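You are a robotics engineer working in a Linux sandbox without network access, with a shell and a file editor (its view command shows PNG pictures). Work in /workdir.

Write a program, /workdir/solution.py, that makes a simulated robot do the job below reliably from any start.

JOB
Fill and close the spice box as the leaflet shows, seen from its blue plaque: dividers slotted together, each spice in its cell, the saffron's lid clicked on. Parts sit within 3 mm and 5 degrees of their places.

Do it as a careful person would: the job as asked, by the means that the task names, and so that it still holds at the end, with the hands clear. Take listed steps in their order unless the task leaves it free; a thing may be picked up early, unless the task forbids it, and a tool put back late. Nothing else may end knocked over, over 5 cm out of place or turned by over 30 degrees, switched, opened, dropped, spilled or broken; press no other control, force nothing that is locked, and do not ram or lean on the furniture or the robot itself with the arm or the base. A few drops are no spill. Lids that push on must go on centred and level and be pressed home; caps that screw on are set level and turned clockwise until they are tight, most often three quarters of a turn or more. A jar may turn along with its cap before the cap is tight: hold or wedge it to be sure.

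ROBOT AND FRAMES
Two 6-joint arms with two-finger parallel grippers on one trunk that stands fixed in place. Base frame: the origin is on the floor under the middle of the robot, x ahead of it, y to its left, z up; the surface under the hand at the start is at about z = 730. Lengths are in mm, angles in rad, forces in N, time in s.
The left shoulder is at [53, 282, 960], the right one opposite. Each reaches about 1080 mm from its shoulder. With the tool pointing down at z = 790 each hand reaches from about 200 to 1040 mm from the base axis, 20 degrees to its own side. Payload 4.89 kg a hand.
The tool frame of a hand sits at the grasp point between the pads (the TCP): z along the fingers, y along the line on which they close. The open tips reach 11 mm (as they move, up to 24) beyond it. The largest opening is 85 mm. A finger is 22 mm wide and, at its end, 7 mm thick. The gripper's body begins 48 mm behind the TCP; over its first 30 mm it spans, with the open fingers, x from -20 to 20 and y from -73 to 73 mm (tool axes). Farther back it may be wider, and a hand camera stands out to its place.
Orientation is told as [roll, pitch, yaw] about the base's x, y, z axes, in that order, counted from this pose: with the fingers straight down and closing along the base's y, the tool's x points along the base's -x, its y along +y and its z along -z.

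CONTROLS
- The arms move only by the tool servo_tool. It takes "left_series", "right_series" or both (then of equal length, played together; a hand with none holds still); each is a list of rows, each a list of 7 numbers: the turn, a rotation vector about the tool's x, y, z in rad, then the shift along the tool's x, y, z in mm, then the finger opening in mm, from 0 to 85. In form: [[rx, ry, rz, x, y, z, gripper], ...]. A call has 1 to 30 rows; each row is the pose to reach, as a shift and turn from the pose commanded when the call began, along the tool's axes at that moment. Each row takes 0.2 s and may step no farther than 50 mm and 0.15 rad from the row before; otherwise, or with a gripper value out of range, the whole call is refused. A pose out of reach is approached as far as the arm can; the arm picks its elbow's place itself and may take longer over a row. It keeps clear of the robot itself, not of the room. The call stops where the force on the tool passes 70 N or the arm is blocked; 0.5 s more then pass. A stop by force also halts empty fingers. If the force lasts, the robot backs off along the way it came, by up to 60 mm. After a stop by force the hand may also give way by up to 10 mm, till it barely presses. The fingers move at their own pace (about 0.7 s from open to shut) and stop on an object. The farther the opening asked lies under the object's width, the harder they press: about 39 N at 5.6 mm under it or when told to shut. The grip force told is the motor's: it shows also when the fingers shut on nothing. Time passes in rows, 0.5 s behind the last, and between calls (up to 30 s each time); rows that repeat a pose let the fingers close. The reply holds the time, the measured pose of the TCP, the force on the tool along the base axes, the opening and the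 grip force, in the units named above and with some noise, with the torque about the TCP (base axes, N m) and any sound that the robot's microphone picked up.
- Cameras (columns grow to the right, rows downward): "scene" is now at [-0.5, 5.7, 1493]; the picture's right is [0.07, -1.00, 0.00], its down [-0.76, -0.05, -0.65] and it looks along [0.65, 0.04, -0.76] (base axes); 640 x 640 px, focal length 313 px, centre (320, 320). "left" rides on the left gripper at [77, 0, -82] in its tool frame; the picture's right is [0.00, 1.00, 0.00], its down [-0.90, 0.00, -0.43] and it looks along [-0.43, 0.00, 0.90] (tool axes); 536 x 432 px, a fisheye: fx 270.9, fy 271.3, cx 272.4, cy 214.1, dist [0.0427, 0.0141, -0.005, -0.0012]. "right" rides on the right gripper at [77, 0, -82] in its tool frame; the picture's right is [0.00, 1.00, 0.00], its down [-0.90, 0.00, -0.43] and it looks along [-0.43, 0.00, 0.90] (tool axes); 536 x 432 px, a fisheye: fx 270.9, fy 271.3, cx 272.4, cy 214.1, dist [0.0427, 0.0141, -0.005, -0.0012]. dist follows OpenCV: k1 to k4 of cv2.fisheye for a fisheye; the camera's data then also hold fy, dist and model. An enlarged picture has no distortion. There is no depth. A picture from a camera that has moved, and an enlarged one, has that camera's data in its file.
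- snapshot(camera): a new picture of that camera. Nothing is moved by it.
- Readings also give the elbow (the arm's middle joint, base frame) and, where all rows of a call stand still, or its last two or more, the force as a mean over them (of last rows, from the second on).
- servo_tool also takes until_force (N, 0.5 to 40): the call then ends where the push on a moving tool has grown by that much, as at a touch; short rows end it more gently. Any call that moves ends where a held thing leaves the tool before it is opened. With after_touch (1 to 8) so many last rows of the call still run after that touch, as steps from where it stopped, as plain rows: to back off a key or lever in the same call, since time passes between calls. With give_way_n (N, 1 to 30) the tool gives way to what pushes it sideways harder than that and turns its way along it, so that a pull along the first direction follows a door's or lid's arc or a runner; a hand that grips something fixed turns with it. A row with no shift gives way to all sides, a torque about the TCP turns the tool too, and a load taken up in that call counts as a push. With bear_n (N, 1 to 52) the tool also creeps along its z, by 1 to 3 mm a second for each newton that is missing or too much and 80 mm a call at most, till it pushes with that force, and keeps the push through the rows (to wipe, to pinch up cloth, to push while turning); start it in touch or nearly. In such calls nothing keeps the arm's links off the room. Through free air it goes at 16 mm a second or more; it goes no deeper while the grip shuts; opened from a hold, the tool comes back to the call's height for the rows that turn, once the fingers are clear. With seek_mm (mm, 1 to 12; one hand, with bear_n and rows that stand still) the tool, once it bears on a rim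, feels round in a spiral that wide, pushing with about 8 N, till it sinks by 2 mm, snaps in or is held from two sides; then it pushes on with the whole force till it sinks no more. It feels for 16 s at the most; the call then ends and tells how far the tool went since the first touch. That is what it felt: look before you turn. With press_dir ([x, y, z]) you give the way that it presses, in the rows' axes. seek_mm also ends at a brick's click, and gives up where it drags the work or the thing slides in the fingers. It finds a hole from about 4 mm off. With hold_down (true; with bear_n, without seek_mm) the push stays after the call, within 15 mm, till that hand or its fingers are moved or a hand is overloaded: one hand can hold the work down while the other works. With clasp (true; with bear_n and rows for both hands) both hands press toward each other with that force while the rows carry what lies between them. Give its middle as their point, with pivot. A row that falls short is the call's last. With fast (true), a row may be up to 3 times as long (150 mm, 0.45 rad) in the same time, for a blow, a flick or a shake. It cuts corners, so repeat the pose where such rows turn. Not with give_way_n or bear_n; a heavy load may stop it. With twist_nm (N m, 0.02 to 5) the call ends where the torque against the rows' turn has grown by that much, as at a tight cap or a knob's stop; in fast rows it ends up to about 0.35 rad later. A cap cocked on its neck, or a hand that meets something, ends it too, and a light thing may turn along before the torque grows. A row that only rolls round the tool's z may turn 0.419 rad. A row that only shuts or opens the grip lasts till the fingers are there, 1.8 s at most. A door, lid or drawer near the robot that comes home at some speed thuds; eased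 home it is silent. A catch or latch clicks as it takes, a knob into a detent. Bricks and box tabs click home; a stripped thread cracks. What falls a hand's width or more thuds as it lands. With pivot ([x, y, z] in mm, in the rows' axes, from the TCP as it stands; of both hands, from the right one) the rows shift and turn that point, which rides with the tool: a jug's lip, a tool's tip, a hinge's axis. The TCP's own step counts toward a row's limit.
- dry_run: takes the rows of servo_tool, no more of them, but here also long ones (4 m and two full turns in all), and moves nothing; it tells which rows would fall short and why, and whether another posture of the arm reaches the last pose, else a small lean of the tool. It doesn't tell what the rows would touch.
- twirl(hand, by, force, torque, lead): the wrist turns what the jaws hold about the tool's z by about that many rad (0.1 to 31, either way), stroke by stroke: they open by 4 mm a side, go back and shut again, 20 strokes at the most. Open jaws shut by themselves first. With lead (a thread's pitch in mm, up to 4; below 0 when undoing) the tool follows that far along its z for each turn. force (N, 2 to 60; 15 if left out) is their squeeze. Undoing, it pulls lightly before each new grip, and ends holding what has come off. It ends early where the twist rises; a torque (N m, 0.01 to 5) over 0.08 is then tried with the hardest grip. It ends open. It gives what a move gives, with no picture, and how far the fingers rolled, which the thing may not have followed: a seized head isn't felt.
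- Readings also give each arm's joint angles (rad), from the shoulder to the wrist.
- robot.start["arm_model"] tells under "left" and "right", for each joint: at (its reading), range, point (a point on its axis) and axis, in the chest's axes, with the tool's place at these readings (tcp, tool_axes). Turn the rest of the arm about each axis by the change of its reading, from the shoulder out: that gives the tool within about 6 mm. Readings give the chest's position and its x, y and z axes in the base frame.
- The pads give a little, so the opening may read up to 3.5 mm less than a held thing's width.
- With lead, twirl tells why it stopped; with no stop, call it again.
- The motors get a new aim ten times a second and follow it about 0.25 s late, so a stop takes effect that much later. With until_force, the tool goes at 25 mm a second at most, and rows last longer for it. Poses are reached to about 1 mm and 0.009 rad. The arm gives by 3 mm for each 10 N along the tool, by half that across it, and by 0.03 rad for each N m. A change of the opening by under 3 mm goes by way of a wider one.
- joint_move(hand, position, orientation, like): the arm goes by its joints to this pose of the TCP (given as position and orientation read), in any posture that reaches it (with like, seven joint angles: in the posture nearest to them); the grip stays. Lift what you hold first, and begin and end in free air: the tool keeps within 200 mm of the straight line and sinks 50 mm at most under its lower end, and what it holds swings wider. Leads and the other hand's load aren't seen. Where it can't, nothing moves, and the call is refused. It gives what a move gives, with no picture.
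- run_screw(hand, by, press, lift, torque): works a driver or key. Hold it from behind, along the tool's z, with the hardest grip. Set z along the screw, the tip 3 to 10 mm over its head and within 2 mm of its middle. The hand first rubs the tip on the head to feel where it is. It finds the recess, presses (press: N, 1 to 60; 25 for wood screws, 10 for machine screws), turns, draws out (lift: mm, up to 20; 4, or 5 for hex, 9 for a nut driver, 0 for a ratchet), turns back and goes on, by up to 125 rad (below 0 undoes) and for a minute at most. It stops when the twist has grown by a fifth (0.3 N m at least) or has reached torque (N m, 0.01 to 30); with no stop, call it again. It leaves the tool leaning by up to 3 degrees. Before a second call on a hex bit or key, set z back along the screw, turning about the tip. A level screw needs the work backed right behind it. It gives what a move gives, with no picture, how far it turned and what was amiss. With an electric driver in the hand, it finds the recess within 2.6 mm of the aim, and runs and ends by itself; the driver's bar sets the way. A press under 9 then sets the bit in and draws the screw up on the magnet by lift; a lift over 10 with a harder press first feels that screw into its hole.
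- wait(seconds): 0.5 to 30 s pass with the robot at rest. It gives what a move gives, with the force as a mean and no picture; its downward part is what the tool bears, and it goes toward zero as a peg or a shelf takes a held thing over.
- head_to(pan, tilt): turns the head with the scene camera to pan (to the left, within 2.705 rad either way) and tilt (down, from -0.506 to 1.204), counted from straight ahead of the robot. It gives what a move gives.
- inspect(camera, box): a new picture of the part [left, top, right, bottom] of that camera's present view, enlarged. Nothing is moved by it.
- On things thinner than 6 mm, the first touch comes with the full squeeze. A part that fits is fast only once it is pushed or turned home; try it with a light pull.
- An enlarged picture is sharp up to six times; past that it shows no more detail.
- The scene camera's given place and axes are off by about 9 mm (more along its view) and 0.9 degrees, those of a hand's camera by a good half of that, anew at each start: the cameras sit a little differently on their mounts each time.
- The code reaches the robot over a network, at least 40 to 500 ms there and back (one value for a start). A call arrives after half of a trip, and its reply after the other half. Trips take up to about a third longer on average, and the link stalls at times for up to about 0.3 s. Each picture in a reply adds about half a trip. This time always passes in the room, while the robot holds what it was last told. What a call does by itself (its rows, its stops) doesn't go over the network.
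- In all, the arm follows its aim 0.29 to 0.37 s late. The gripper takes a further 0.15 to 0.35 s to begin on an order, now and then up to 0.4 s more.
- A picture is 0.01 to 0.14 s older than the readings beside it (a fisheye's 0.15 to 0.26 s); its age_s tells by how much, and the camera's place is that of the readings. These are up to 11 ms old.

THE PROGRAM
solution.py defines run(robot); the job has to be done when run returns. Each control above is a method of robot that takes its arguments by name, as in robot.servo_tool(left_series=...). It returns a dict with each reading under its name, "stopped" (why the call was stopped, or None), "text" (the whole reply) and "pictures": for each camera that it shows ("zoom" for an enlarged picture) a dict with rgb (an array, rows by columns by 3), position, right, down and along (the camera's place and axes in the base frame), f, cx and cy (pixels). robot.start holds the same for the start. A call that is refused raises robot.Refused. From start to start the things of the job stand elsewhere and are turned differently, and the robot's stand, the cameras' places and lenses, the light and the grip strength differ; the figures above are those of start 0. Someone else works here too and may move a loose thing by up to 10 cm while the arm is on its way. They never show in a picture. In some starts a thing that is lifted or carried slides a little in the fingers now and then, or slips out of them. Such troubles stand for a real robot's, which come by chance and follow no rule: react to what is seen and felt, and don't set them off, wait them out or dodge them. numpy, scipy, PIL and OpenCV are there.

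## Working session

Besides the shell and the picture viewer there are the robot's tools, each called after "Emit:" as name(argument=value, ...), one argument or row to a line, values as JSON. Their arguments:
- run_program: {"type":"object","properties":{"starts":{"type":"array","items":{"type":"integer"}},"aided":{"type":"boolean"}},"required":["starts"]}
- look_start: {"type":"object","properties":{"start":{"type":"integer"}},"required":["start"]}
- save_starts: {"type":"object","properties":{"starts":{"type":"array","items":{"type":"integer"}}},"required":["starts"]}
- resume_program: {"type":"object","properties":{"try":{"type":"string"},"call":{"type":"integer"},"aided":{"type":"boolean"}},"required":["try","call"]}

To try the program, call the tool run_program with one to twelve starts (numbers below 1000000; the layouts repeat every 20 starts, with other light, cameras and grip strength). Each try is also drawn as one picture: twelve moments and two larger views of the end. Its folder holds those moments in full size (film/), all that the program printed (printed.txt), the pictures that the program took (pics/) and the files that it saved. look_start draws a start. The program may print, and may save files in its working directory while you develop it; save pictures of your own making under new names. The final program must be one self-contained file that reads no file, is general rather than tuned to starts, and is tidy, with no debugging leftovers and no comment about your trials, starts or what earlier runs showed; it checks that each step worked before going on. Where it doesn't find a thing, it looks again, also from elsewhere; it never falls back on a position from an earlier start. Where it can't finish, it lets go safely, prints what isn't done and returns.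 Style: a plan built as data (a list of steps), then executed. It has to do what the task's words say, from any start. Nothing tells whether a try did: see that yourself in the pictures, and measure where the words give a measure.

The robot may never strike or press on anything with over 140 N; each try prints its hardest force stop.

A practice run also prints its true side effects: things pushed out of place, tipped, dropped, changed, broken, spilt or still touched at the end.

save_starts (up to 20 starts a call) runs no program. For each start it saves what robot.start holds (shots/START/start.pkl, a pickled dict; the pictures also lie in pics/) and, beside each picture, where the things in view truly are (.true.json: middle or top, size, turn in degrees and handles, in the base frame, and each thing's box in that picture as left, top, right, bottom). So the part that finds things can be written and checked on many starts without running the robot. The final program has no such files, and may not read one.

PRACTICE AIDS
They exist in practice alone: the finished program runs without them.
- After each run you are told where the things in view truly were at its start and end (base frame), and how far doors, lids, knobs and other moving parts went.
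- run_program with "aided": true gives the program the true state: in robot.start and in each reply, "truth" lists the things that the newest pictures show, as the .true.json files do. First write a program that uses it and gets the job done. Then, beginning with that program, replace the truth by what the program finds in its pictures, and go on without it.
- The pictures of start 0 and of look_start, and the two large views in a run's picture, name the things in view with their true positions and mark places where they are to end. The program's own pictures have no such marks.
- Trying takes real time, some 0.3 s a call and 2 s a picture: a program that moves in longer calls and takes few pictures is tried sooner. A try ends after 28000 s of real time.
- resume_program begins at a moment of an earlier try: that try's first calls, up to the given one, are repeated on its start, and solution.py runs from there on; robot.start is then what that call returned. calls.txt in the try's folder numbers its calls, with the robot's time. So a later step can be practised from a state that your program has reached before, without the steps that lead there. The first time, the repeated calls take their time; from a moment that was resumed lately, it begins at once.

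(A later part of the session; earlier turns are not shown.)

```bash
cd /workdir && cat src/a_head.py src/b_view.py src/c_find.py
```

```text
"""Fill and close the masala box with two arms, guided by the hand cameras and by touch.

Lengths are in mm, angles in rad, forces in N.  The left hand fits the dividers and the box's lid;
each cup, and the saffron's lid (the cap), is taken by the hand that has more room for it.
PLAN, at the end, lists the steps.  Each step checks its own result, and is tried again from a
fresh look if a part was moved, has slipped or did not go in.
"""
from collections import namedtuple
from itertools import combinations, product

import cv2
import numpy as np
from scipy.ndimage import gaussian_filter1d, map_coordinates, maximum_filter, uniform_filter1d
from scipy.optimize import least_squares
from scipy.spatial.transform import Rotation

# ---------------------------------------------------------------- the parts

TABLE = 730.0
BOX_HALF, BOX_WALL = 99.3, TABLE + 30.7
LIP_HALF, BOX_TOP = 93.7, TABLE + 37.0
BOX_INSIDE, BOX_FLOOR = 86.5, TABLE + 7.0
PLAQUE_HALF = 26.0
GROOVE, CELL = 29.4, 59.1
DIVIDER_HALF, DIVIDER_THICK, DIVIDER_HIGH = 89.6, 5.0, 30.0
RACK_TOP, RACK_PITCH = TABLE + 35.0, 30.0
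CUP_WIDE, CUP_RIM, CUP_HIGH = 48.6, 23.7, 46.0
CAP_RADIUS, CAP_HIGH, CAP_OVER = 27.0, 12.0, 3.0
LID_HALF, LID_HIGH, KNOB_HIGH, KNOB_WIDE = 99.3, 38.8, 62.0, 26.5

# ---------------------------------------------------------------- geometry

UP = np.array([0.0, 0.0, 1.0])
TOOL_DOWN = np.diag([-1.0, 1.0, -1.0])
CAMERA_AT = np.array([77.0, 0.0, -82.0])
CAMERA_AXES = Rotation.from_matrix(
    np.array([[0, 1, 0], [-0.9022, 0, -0.4314], [-0.4314, 0, 0.9022]]).T).as_matrix()


def turn(vector):
    return Rotation.from_rotvec(vector).as_matrix()


def turn_vector(matrix):
    return Rotation.from_matrix(matrix).as_rotvec()


def tool_axes(yaw, pitch=0.0, roll=0.0):
    return Rotation.from_euler("xyz", [roll, pitch, yaw]).as_matrix() @ TOOL_DOWN


def heading(angle):
    return np.array([np.cos(angle), np.sin(angle), 0.0])


def wrap(angle, period=2 * np.pi):
    return (angle + period / 2) % period - period / 2


def at_height(place, z):
    return np.array([place[0], place[1], z])


def apart(a, b):
    return float(np.hypot(a[0] - b[0], a[1] - b[1]))


def unit(vectors):
    return vectors / np.maximum(np.linalg.norm(vectors, axis=-1, keepdims=True), 1e-9)


def ramp(value, zero, one):
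    return np.clip((value - zero) / (one - zero), 0.0, 1.0)


def fingertip(opening):
    """How far the fingertips reach beyond the TCP."""
    return float(np.interp(opening, [0, 25, 50, 62, 72, 85], [24.2, 23.8, 21.0, 18.6, 15.8, 11.0]))


# ---------------------------------------------------------------- pictures

class View:
    """A hand camera's picture with the poses of the tool and of the camera."""

    def __init__(self, picture, opening, mount):
        self.picture, self.opening = picture, opening
        self.rgb = picture["rgb"].astype(np.float32)
        given = np.stack([picture["right"], picture["down"], picture["along"]], 1)
        self.given_axes = Rotation.from_matrix(given).as_matrix()
        self.tool_axes = self.given_axes @ CAMERA_AXES.T
        self.set_mount(mount)
        pixels = self.rgb[::4, ::4].reshape(-1, 3)
        light = pixels.min(1)
        self.white = np.median(pixels[light >= np.percentile(light, 75)], 0) + 1.0

    def set_mount(self, mount):
        """mount: the camera's shift and turn on the hand, then the table's offset in height."""
        given_at = np.asarray(self.picture["position"], float) - mount[6] * UP
        self.tool_at = given_at - self.tool_axes @ CAMERA_AT
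        self.at = given_at + self.given_axes @ mount[:3]
        self.axes = self.given_axes @ turn(mount[3:6])

    def project(self, points):
        lens = self.picture
        ray = (points - self.at) @ self.axes
        if "dist" in lens:
            side = np.maximum(np.hypot(ray[..., 0], ray[..., 1]), 1e-9)
            angle = np.minimum(np.arctan2(side, ray[..., 2]), 1.5)
            scale = angle * np.polyval([*lens["dist"][::-1], 1.0], angle ** 2) / side
        else:
            scale = 1.0 / np.maximum(ray[..., 2], 1e-3)
        focal = np.array([lens["f"], lens.get("fy", lens["f"])])
        return ray[..., :2] * scale[..., None] * focal + [lens["cx"], lens["cy"]]

    def rays(self, pixels):
        """The directions of pixels of an enlarged picture."""
        lens = self.picture
        return unit(np.insert((pixels - [lens["cx"], lens["cy"]]) / lens["f"], 2, 1.0, -1) @ self.axes.T)

    def sees(self, points, margin=2.0):
        """Which points lie in the picture and are not behind the gripper."""
        pixel = self.project(points)
        rows, columns = self.rgb.shape[:2]
        seen = ((pixel > 3) & (pixel < [columns - 4, rows - 4])).all(-1)
        if "dist" in self.picture:
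            seen &= np.linalg.norm(pixel - [columns / 2, rows / 2], axis=-1) < 285
        eye = (self.at - self.tool_at) @ self.tool_axes
        ray = (points - self.at) @ self.tool_axes
        for x in (13.0, 0.0, -13.0):
            share = (x - eye[0]) / np.minimum(ray[..., 0], -1e-6)
            side = np.abs(eye[1] + share * ray[..., 1]) - self.opening / 2
            depth = eye[2] + share * ray[..., 2]
            back = fingertip(self.opening) - depth
            finger = (back > -margin) & (side > -margin) & ((side < 9 + margin + 0.6 * back) | (back > 30))
            seen &= ~((share < 1) & (finger | (depth < -40)))
        return seen

    def colours(self, points):
        pixel = self.project(points).astype(np.float32).reshape(-1, points.shape[-2], 2)
        found = cv2.remap(self.rgb, pixel[..., 0], pixel[..., 1], cv2.INTER_LINEAR,
                          borderMode=cv2.BORDER_REPLICATE)
        return found.reshape(points.shape) / self.white


class Grid:
    """A level patch of points, onto which pictures are laid as seen from straight above."""

    def __init__(self, middle, half, z, step):
        half = np.broadcast_to(half, 2)
        xs, ys = (middle[k] + np.arange(-half[k], half[k] + step / 2, step) for k in (0, 1))
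        self.points = np.stack([*np.meshgrid(xs, ys, indexing="ij"),
                                np.full((len(xs), len(ys)), z)], -1)
        self.step = step

    def blend(self, views, feature, margin=6.0):
        """The weighted mean of a feature over the views, and the sum of the weights."""
        total, weights = 0.0, 0.0
        for view in views:
            steep = -unit(self.points - view.at)[..., 2]
            weight = (view.sees(self.points, margin) * steep ** 6).astype(np.float32)
            value = feature(view.colours(self.points))
            total = total + value * (weight if value.ndim == 2 else weight[..., None])
            weights = weights + weight
        safe = np.maximum(weights, 1e-6)
        return total / (safe if total.ndim == 2 else safe[..., None]), weights

    def kernel(self, reach, angle=0.0):
        """Coordinates along and across a heading, over a square that reaches so far."""
        steps = int(reach / self.step)
        x, y = np.mgrid[-steps:steps + 1, -steps:steps + 1] * self.step
        return x * np.cos(angle) + y * np.sin(angle), y * np.cos(angle) - x * np.sin(angle)

    def peaks(self, score, spacing, least, most):
        size = int(spacing / self.step) | 1
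        found = np.argwhere((score == maximum_filter(score, size)) & (score > least))
        return sorted(map(tuple, found), key=lambda cell: -score[cell])[:most]


def average(image, mask):
    """The mean of an image under a mask laid on each of its cells."""
    kernel = mask.astype(np.float32) / np.abs(mask).sum()
    return cv2.filter2D(image.astype(np.float32), -1, kernel, borderType=cv2.BORDER_CONSTANT)


def brightness(colour):
    return colour.mean(-1)


def any_change(colour):
    """A feature of three parts, whose change counts whichever way it goes."""
    return np.sqrt(colour)


def warmth(colour):
    return (colour[..., 0] - colour[..., 2]) / (colour[..., 0] + colour[..., 2] + 0.1)


def shade(colour):
    """Red against green, green against blue and brightness, each as a logarithm."""
    logs = np.log(colour + 0.05)
    return np.stack([logs[..., 0] - logs[..., 1], logs[..., 1] - logs[..., 2],
                     np.log(brightness(colour) + 0.05)], -1)


def red_wood(colour):
    red, yellow, light = np.moveaxis(shade(colour), -1, 0)
    return ramp(red, 0.06, 0.16) * ramp(red - yellow, -0.04, 0.04) * ramp(light, -0.1, -0.3)


def off_wood(colour):
    """Rises from wood to the table, whether that is lit or in shadow."""
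    return np.clip(colour[..., 2], 0.3, 0.6) - np.clip(warmth(colour), 0.04, 0.2)


def blueness(colour):
    return ramp((colour[..., 2] - colour[..., 0]) / (colour[..., 2] + colour[..., 0] + 0.1), 0.12, 0.28)


def find_edges(view, points, along, outward, reach, feature, blur=0.7):
    """Seek the steepest rise of a feature across an outline, within reach (mm) of each point.

    Gives the pixels found, the outline's normals in the picture and the heights of the rises.
    """
    pixel = view.project(points)
    tangent = unit(view.project(points + along) - pixel)
    normal = tangent[:, ::-1] * [-1, 1]
    per_mm = ((view.project(points + outward) - pixel) * normal).sum(1)
    normal *= np.sign(per_mm)[:, None]
    scale = np.median(view.picture["f"] / np.linalg.norm(points - view.at, axis=1))
    reach = max(reach * scale, 1.5)
    offsets = np.arange(-reach - 4 * blur, reach + 4 * blur, 0.25)
    spots = (pixel[:, None, None] + offsets[:, None, None] * normal[:, None, None]
             + np.array([-1.0, 0.0, 1.0])[:, None] * tangent[:, None, None])
    colour = np.stack([map_coordinates(view.rgb[..., k], [spots[..., 1], spots[..., 0]], order=1,
                                       mode="nearest") for k in range(3)], -1).mean(2) / view.white
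    slope = gaussian_filter1d(feature(colour), 4 * blur, axis=1, order=1, mode="nearest") * 10 * blur
    if slope.ndim == 3:
        slope = np.linalg.norm(slope, axis=-1)
    best = np.where(np.abs(offsets) <= reach, slope, -np.inf).argmax(1)
    before, peak, after = (slope[np.arange(len(best)), best + k] for k in (-1, 0, 1))
    true_peak = (peak >= before) & (peak >= after)
    shift = offsets[best] + 0.125 * (before - after) / np.minimum(before - 2 * peak + after, -1e-9) * true_peak
    return pixel + shift[:, None] * normal, normal, peak * true_peak


def fit_outline(views, outline, start, passes, prior=None):
    """Fit the parameters of a model to edges in the pictures.

    outline(view, parameters) gives points, their tangents and their outward normals (zero where a
    point is of no use); passes lists (reach, feature, least rise).  Gives the parameters and, for
    each view, which points were in sight and which of them lie on an edge.
    """
    values = np.array(start, float)
    for reach, feature, least in passes:
        found = []
        for view in views:
            points, along, outward = outline(view, values)
            pixel, normal, rise = find_edges(view, points, along, outward, reach, feature)
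            seen = view.sees(points) & outward.any(1)
            found.append((pixel, normal, seen, seen & (rise > least)))

        def misses(trial):
            return [((view.project(outline(view, trial)[0]) - pixel) * normal).sum(1)
                    for view, (pixel, normal, _, _) in zip(views, found)]

        def residuals(trial):
            used = [miss[edge] for miss, (_, _, _, edge) in zip(misses(trial), found)]
            return np.concatenate(used + [0.01 * (trial - start), prior(trial) if prior else []])

        values = least_squares(residuals, values, loss="cauchy", f_scale=0.4 * max(reach, 1.0),
                               x_scale="jac", max_nfev=25).x
    return values, [(seen, edge & (np.abs(miss) < 0.9))
                    for miss, (_, _, seen, edge) in zip(misses(values), found)]


# ---------------------------------------------------------------- finding the parts

# edges: the radii that show from close by; depth: how far down the fingers take it
Disc = namedtuple("Disc", "shade radius edges high wide depth")
DISCS = {name: Disc(seen, CUP_RIM, (23.05, 24.75), CUP_HIGH, CUP_WIDE, 13.0) for name, seen in {
    "turmeric": (0.25, 1.22, -0.27), "chilli": (0.94, 0.13, -0.70), "cumin": (0.25, 0.35, -0.81),
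    "cardamom": (-0.25, 0.59, -0.60), "saffron": (0.69, 0.71, -0.41), "salt": (0.0, 0.0, 0.14),
    "nigella": (0.01, -0.03, -1.12), "rose": (0.61, -0.28, -0.26), "sumac": (0.43, -0.33, -0.88)}.items()}
DISCS["cap"] = Disc((0.61, 0.77, -0.40), CAP_RADIUS, (CAP_RADIUS,), CAP_HIGH, 2 * CAP_RADIUS, 9.0)
STEEL = (0.0, 0.0, -0.25)  # the shade of a cup's bottom
BOX_PROFILE = ((BOX_HALF, 0.3), (BOX_HALF, BOX_WALL - TABLE), (LIP_HALF, BOX_TOP - TABLE))
LID_PROFILE = ((LID_HALF, 0.3), (LID_HALF, LID_HIGH))
DIVIDER_PASSES = ((1.8, any_change, 0.02), (0.8, any_change, 0.02))
WOOD_PASSES = ((7.0, off_wood, 0.08), (3.0, off_wood, 0.08), (1.2, brightness, 0.06), (0.8, brightness, 0.06))


def square_outline(view, foot, axes, profile, gap=0.0):
    """The silhouette of a square, stepped part; gap leaves out the middle of the side at -x.

    A side seen at a grazing angle mirrors the table, so that its outline is of no use.
    """
    eye = (view.at - foot) @ axes
    spread = np.linspace(-88, 88, 36)
    points, along, outward = [], [], []
    for side in range(4):
        normal, tangent = heading(side * np.pi / 2), heading((side + 1) * np.pi / 2)
        half, height = max(profile, key=lambda step: (step[0] - eye @ normal) / (eye[2] - step[1]))
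        steps = spread[np.abs(spread) > gap] if side == 2 else spread
        points.append(half * normal + height * UP + steps[:, None] * tangent)
        along.append(np.tile(tangent, (len(steps), 1)))
        grazing = 0.0 < (eye @ normal - half) / eye[2] < 0.4
        outward.append(np.tile(normal * (not grazing), (len(steps), 1)))
    points, along, outward = (np.concatenate(part) @ axes.T for part in (points, along, outward))
    return foot + points, along, outward


def box_outline(view, box):
    return square_outline(view, at_height(box, TABLE), turn(box[2] * UP), BOX_PROFILE, PLAQUE_HALF + 8)


def support(marks):
    """The share of an outline's visible points that lie on an edge."""
    return sum(edge.sum() for _, edge in marks) / max(sum(seen.sum() for seen, _ in marks), 1)


def fit_box(view, guess):
    """The box near a guess, as x, y and yaw; None unless enough of it shows, lengthwise and across."""
    place, marks = max((fit_outline([view], box_outline, guess, passes)
                        for passes in (WOOD_PASSES, ((3.0, brightness, 0.06),) + WOOD_PASSES[2:])),
                       key=lambda fit: support(fit[1]))
    facing = box_outline(view, place)[2][marks[0][1]] @ heading(place[2])
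    sides = min((np.abs(facing) > 0.5).sum(), (np.abs(facing) < 0.5).sum())
    dbg('   square', place, support(marks), sides)
    return place if support(marks) > 0.5 and sides >= 12 else None


def fit_lid(views, top, axes, in_hand=False):
    """The lid near a guess: the share of its outline that shows, the middle of its top and its axes.

    It may lean; between the fingers, which close along its y, only about that axis.
    """
    def placed(change):
        return top + axes @ change[:3], axes @ turn(change[3:])

    def outline(view, change):
        middle, turned = placed(change)
        return square_outline(view, middle - LID_HIGH * turned[:, 2], turned, LID_PROFILE)

    stiffness = [0.05, 1.0, 0.05, 300, 10, 2] if in_hand else [0.05, 0.05, 0.05, 10, 10, 2]
    change, marks = max((fit_outline(views, outline, np.zeros(6), passes, lambda change: change * stiffness)
                         for passes in (WOOD_PASSES[1:], ((12.0, off_wood, 0.08),) + WOOD_PASSES)),
                        key=lambda fit: support(fit[1]))
    dbg('   lid', change, support(marks))
    return support(marks), *placed(change)


def find_square(views, middle, half, glass=None):
    """Roughly where a wooden frame is, as x, y and yaw (of any of its sides); else None.

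    glass tells the lid, through which the table shows, from the empty box.
    """
    grid = Grid(middle, np.add(half, 140), BOX_WALL, 3.0)
    wood, weight = grid.blend(views, red_wood)
    seen = weight > 0.003
    best, best_yaw = np.full(wood.shape, -1.0), np.zeros(wood.shape)
    for yaw in np.radians(np.arange(0, 90, 3)):
        ring = np.maximum(*np.abs(grid.kernel(160, yaw)))
        rim, around, inside = (
            average(wood * seen, mask) / np.maximum(average(seen, mask), 0.55)
            for mask in ((ring > 86) & (ring < 99), (ring > 104) & (ring < 116), (ring > 30) & (ring < 70)))
        score = rim - 0.7 * around
        if glass is not None:
            score -= ramp(inside, 0.1, 0.4) if glass else ramp(inside, 0.25, 0.05)
        best_yaw[score > best] = yaw
        best = np.maximum(best, score)
    within = (np.abs(grid.points[..., :2] - middle[:2]) <= half).all(-1)
    for cell in grid.peaks(best * within, 100, 0.45, 1):
        dbg('   find_square', glass, grid.points[cell], best[cell])
        return np.array([*grid.points[cell][:2], best_yaw[cell]])
    return None


def face_plaque(views, box):
    """The box with its yaw set to the gaze of someone in front of the plaque; None if unclear."""
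    blue = []
    for quarter in range(4):
        ahead, left = heading(box[2] + quarter * np.pi / 2), heading(box[2] + (quarter + 1) * np.pi / 2)
        depth, side = np.meshgrid(np.arange(88.0, 112.0), np.arange(-20.0, 21.0, 4), indexing="ij")
        points = at_height(box, BOX_WALL) - depth[..., None] * ahead + side[..., None] * left
        blue.append(sum((blueness(view.colours(points)) * view.sees(points)).mean(1).sum() for view in views))
    second, first = np.argsort(blue)[-2:]
    if blue[first] < 1.5 or blue[second] > 0.4 * blue[first]:
        return None
    return np.array([box[0], box[1], wrap(box[2] + first * np.pi / 2)])


def pale_wood(colour):
    red, yellow, light = np.moveaxis(shade(colour), -1, 0)
    return ramp(yellow, 0.08, 0.2) * ramp(red - yellow, 0.1, 0.0) * ramp(light, -0.85, -0.45)


def darkness(colour):
    return ramp(brightness(colour), 0.62, 0.3)


def find_rack(views, middle, half):
    """Roughly where the full rack is: x, y and the heading from its dark to its pale dividers."""
    grid = Grid(middle, np.add(half, 120), RACK_TOP, 2.0)
    pale, dark, filled = (grid.blend(views, feature)[0] for feature in (
        pale_wood, darkness, lambda colour: np.maximum(darkness(colour), ramp(warmth(colour), 0.05, 0.12))))
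    best, best_yaw = np.full(pale.shape, -1.0), np.zeros(pale.shape)
    for yaw in np.radians(np.arange(0, 180, 3)):
        across, along = grid.kernel(130, yaw)
        bar = np.abs(along) < DIVIDER_HALF
        ends = (np.abs(np.abs(along) - DIVIDER_HALF - 14) < 6) & (np.abs(across) < 50)
        clutter = average(filled, ends)
        for way in (1, -1):
            def near(slots, way=way, across=across, bar=bar):
                return bar & (np.min([np.abs(way * across - RACK_PITCH * k) for k in slots], 0) < 3.5)
            ridges = average(pale, near((0.5, 1.5)) * 3.0 - near((0.0, 1.0, 2.0)) * 2.0) * 2
            score = np.minimum(ridges, 0.5) + 0.5 * average(dark, near((-0.5, -1.5))) - 0.5 * clutter
            best_yaw[score > best] = yaw + (way < 0) * np.pi
            best = np.maximum(best, score)
    for cell in grid.peaks(best, 100, 0.3, 1):
        return np.array([*grid.points[cell][:2], wrap(best_yaw[cell])])
    return None


def roundness(views, grid, radius):
    """For each cell, how well the pictures show a circle of this radius around it (up to 1)."""
    x, y = grid.kernel(radius + 4)
    ring = np.exp(-0.5 * ((np.hypot(x, y) - radius) / grid.step) ** 2)
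    angle = 2 * np.arctan2(y, x)
    total, weights = 0.0, 1e-3
    for view in views:
        seen = view.sees(grid.points, 4.0)
        image = cv2.GaussianBlur(np.sqrt(view.colours(grid.points)).astype(np.float32), (0, 0), 0.7)
        down, right = (np.gradient(image, grid.step, axis=k) for k in (0, 1))
        xx, yy, xy = (cv2.GaussianBlur((a * b).sum(-1), (0, 0), 0.8)
                      for a, b in ((down, down), (right, right), (down, right)))
        energy = (xx + yy + 0.0004 / grid.step) / np.maximum(seen, 1e-6)
        score = (average((xx - yy) / energy, ring * np.cos(angle))
                 + average(2 * xy / energy, ring * np.sin(angle))) * 2 / np.pi
        weight = (average(seen, ring) > 0.97) * unit(grid.points - view.at)[..., 2] ** 4
        total, weights = total + score * weight, weights + weight
    return total / weights


def disc_shade(views, place):
    """The shade of the disc at a place, from the view that looks most steeply on it."""
    points = Grid(place, 11, place[2], 2.0).points
    clear = [view for view in views if view.sees(points).all()]
    if not clear:
        return np.full(3, 9.0)
    view = min(clear, key=lambda view: unit(place - view.at)[2])
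    return shade(np.median(view.colours(points).reshape(-1, 3), 0))


def shade_gap(seen, other):
    return np.linalg.norm(np.subtract(seen, other) * [1.0, 1.0, 0.45], axis=-1)


def has_shade(seen, disc):
    """Whether a shade is that of a disc, and no other spice's is clearly nearer."""
    nearest = min(shade_gap(seen, other.shade) for other in DISCS.values())
    return shade_gap(seen, disc.shade) < min(0.3, nearest + 0.12)


def round_places(views, middle, half, z, radius):
    """Where circles show at one height: a list of (roundness, place, shade), the roundest first."""
    grid = Grid(middle, np.add(half, radius + 6), z, 1.25)
    score = roundness(views, grid, radius)
    return [(score[cell], grid.points[cell], disc_shade(views, grid.points[cell]))
            for cell in grid.peaks(score, 60, 0.3, 40)]


def circle_outline(_, circle):
    angles = np.linspace(0, 2 * np.pi, 72, endpoint=False)
    outward = np.stack([np.cos(angles), np.sin(angles), 0 * angles], 1)
    return circle[:3] + circle[3] * outward, np.cross(UP, outward), outward


def fit_disc(views, place, disc):
    """The middle of a disc's upper face, or None; its height is measured if there are several views."""
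    ring = circle_outline(None, np.append(place, disc.radius))[0]
    clear = sorted((view for view in views if view.sees(ring).mean() > 0.8),
                   key=lambda view: unit(place - view.at)[2])[:3]
    if len(clear) < min(len(views), 2):
        return None
    stiff = 0.05 if len(views) > 1 else 30.0
    circle, marks = fit_outline(clear, circle_outline, [*place, disc.radius],
                                ((3.0, any_change, 0.03), (1.2, any_change, 0.03)),
                                lambda circle: [stiff * (circle[2] - place[2])])
    shares = sorted(support([mark]) for mark in marks)
    dbg('   disc', circle, shares)
    shows = min(shares[-2:]) > (0.55 if len(views) > 1 else 0.4)
    return circle[:3] if shows and abs(circle[3] - disc.radius) < 1.7 else None


def find_disc(views, circles, disc):
    """The first of the round places that proves to be this disc; else None."""
    for _, place, seen in circles:
        top = fit_disc(views, place, disc) if has_shade(seen, disc) else None
        if top is not None and abs(top[2] - place[2]) < 7:
            return at_height(top, TABLE + disc.high) if abs(top[2] - TABLE - disc.high) < 5 else top
    return None


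def centre_disc(view, guess, disc, reach):
    """The middle of a disc's top to a fraction of a mm, from an enlarged view; None if not within reach."""
    grid = Grid(guess, disc.radius + reach + 4, guess[2], 0.3)
    score = np.mean([roundness([view], grid, radius) for radius in disc.edges], 0)
    score[np.linalg.norm(grid.points - guess, axis=-1) > reach] = 0.0
    dbg('   centre', guess, grid.points.reshape(-1, 3)[score.argmax()] - guess, score.max())
    return grid.points.reshape(-1, 3)[score.argmax()] if score.max() > 0.4 else None


def divider_outline(top, axes, thick=DIVIDER_THICK):
    """The edges of a divider's upper face, which runs along the x of its axes."""
    steps = np.concatenate([np.linspace(-87, -35, 14), np.linspace(-24, 24, 12), np.linspace(35, 87, 14)])
    x, y = np.eye(3)[:2]
    points, along, outward = [], [], []
    for way in (1, -1):
        points += [step * x + way * thick / 2 * y for step in steps]
        along += [x] * len(steps)
        outward += [way * y] * len(steps)
    for way in (1, -1):
        points += [way * DIVIDER_HALF * x + step * y for step in np.linspace(-1.2, 1.2, 5)]
        along += [y] * 5
        outward += [way * x] * 5
    return top + np.array(points) @ axes.T, np.array(along) @ axes.T, np.array(outward) @ axes.T


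def find_divider(view, guess, is_pale, reach=11.0):
    """A standing divider's top near a guess, both as x, y, z and yaw, from a view along it; or None."""
    def edges(middle, yaw, steps, offsets, axis):
        points = middle + steps[:, None, None] * heading(yaw) + offsets[:, None] * heading(yaw + np.pi / 2)
        slope = gaussian_filter1d(any_change(view.colours(points)), 2.0, axis=axis, order=1)
        return ramp(np.linalg.norm(slope, axis=-1) * view.sees(points), 0.002, 0.012)

    offsets, width = np.arange(-reach - 4, reach + 4.1, 0.25), int(4 * DIVIDER_THICK)
    lines = []
    for yaw in guess[3] + np.radians(np.arange(-6, 6.1, 0.4)):
        rise = edges(guess[:3], yaw, np.arange(-84.0, 85.0, 2.0), offsets, 1).mean(0)
        pair = np.sqrt(rise[:-width] * rise[width:])
        lines.append((pair.max(), yaw, offsets[pair.argmax()] + DIVIDER_THICK / 2))
    score, yaw, aside = max(lines)
    middle = guess[:3] + aside * heading(yaw + np.pi / 2)
    steps = np.arange(-135.0, 135.1, 0.25)
    sides = edges(middle, yaw, steps, np.arange(-5, 5.1, 0.25), 1)
    sides = np.minimum(sides[:, 7:14].max(1), sides[:, 27:34].max(1))
    ends = maximum_filter(edges(middle, yaw, steps, np.linspace(-1.5, 1.5, 5), 0).mean(1), 9)
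    beyond = np.abs(steps) - DIVIDER_HALF
    fits = sum(np.convolve(evidence, mask / mask.sum(), "same") * weight for evidence, mask, weight in (
        (sides, beyond < 0, 2.0), (sides, np.abs(beyond + 6) < 5, 1.0), (sides, np.abs(beyond - 6) < 5, -1.0),
        (ends, np.abs(beyond) < 0.2, 1.0)))
    middle = middle + steps[fits.argmax()] * heading(yaw)
    place, marks = fit_outline([view], lambda _, top: divider_outline(top[:3], turn(top[3] * UP), top[4]),
                               [*middle, yaw, DIVIDER_THICK], DIVIDER_PASSES)
    light = shade(np.median(view.colours(divider_outline(place[:3], turn(place[3] * UP), 0.0)[0]), 0))[2]
    dbg('   divider fit', place, score, fits.max(), support(marks), light)
    clear = score > 0.5 and fits.max() > 2.4 and support(marks) > 0.5
    return place[:4] if clear and (light > -0.57) == is_pale else None
```

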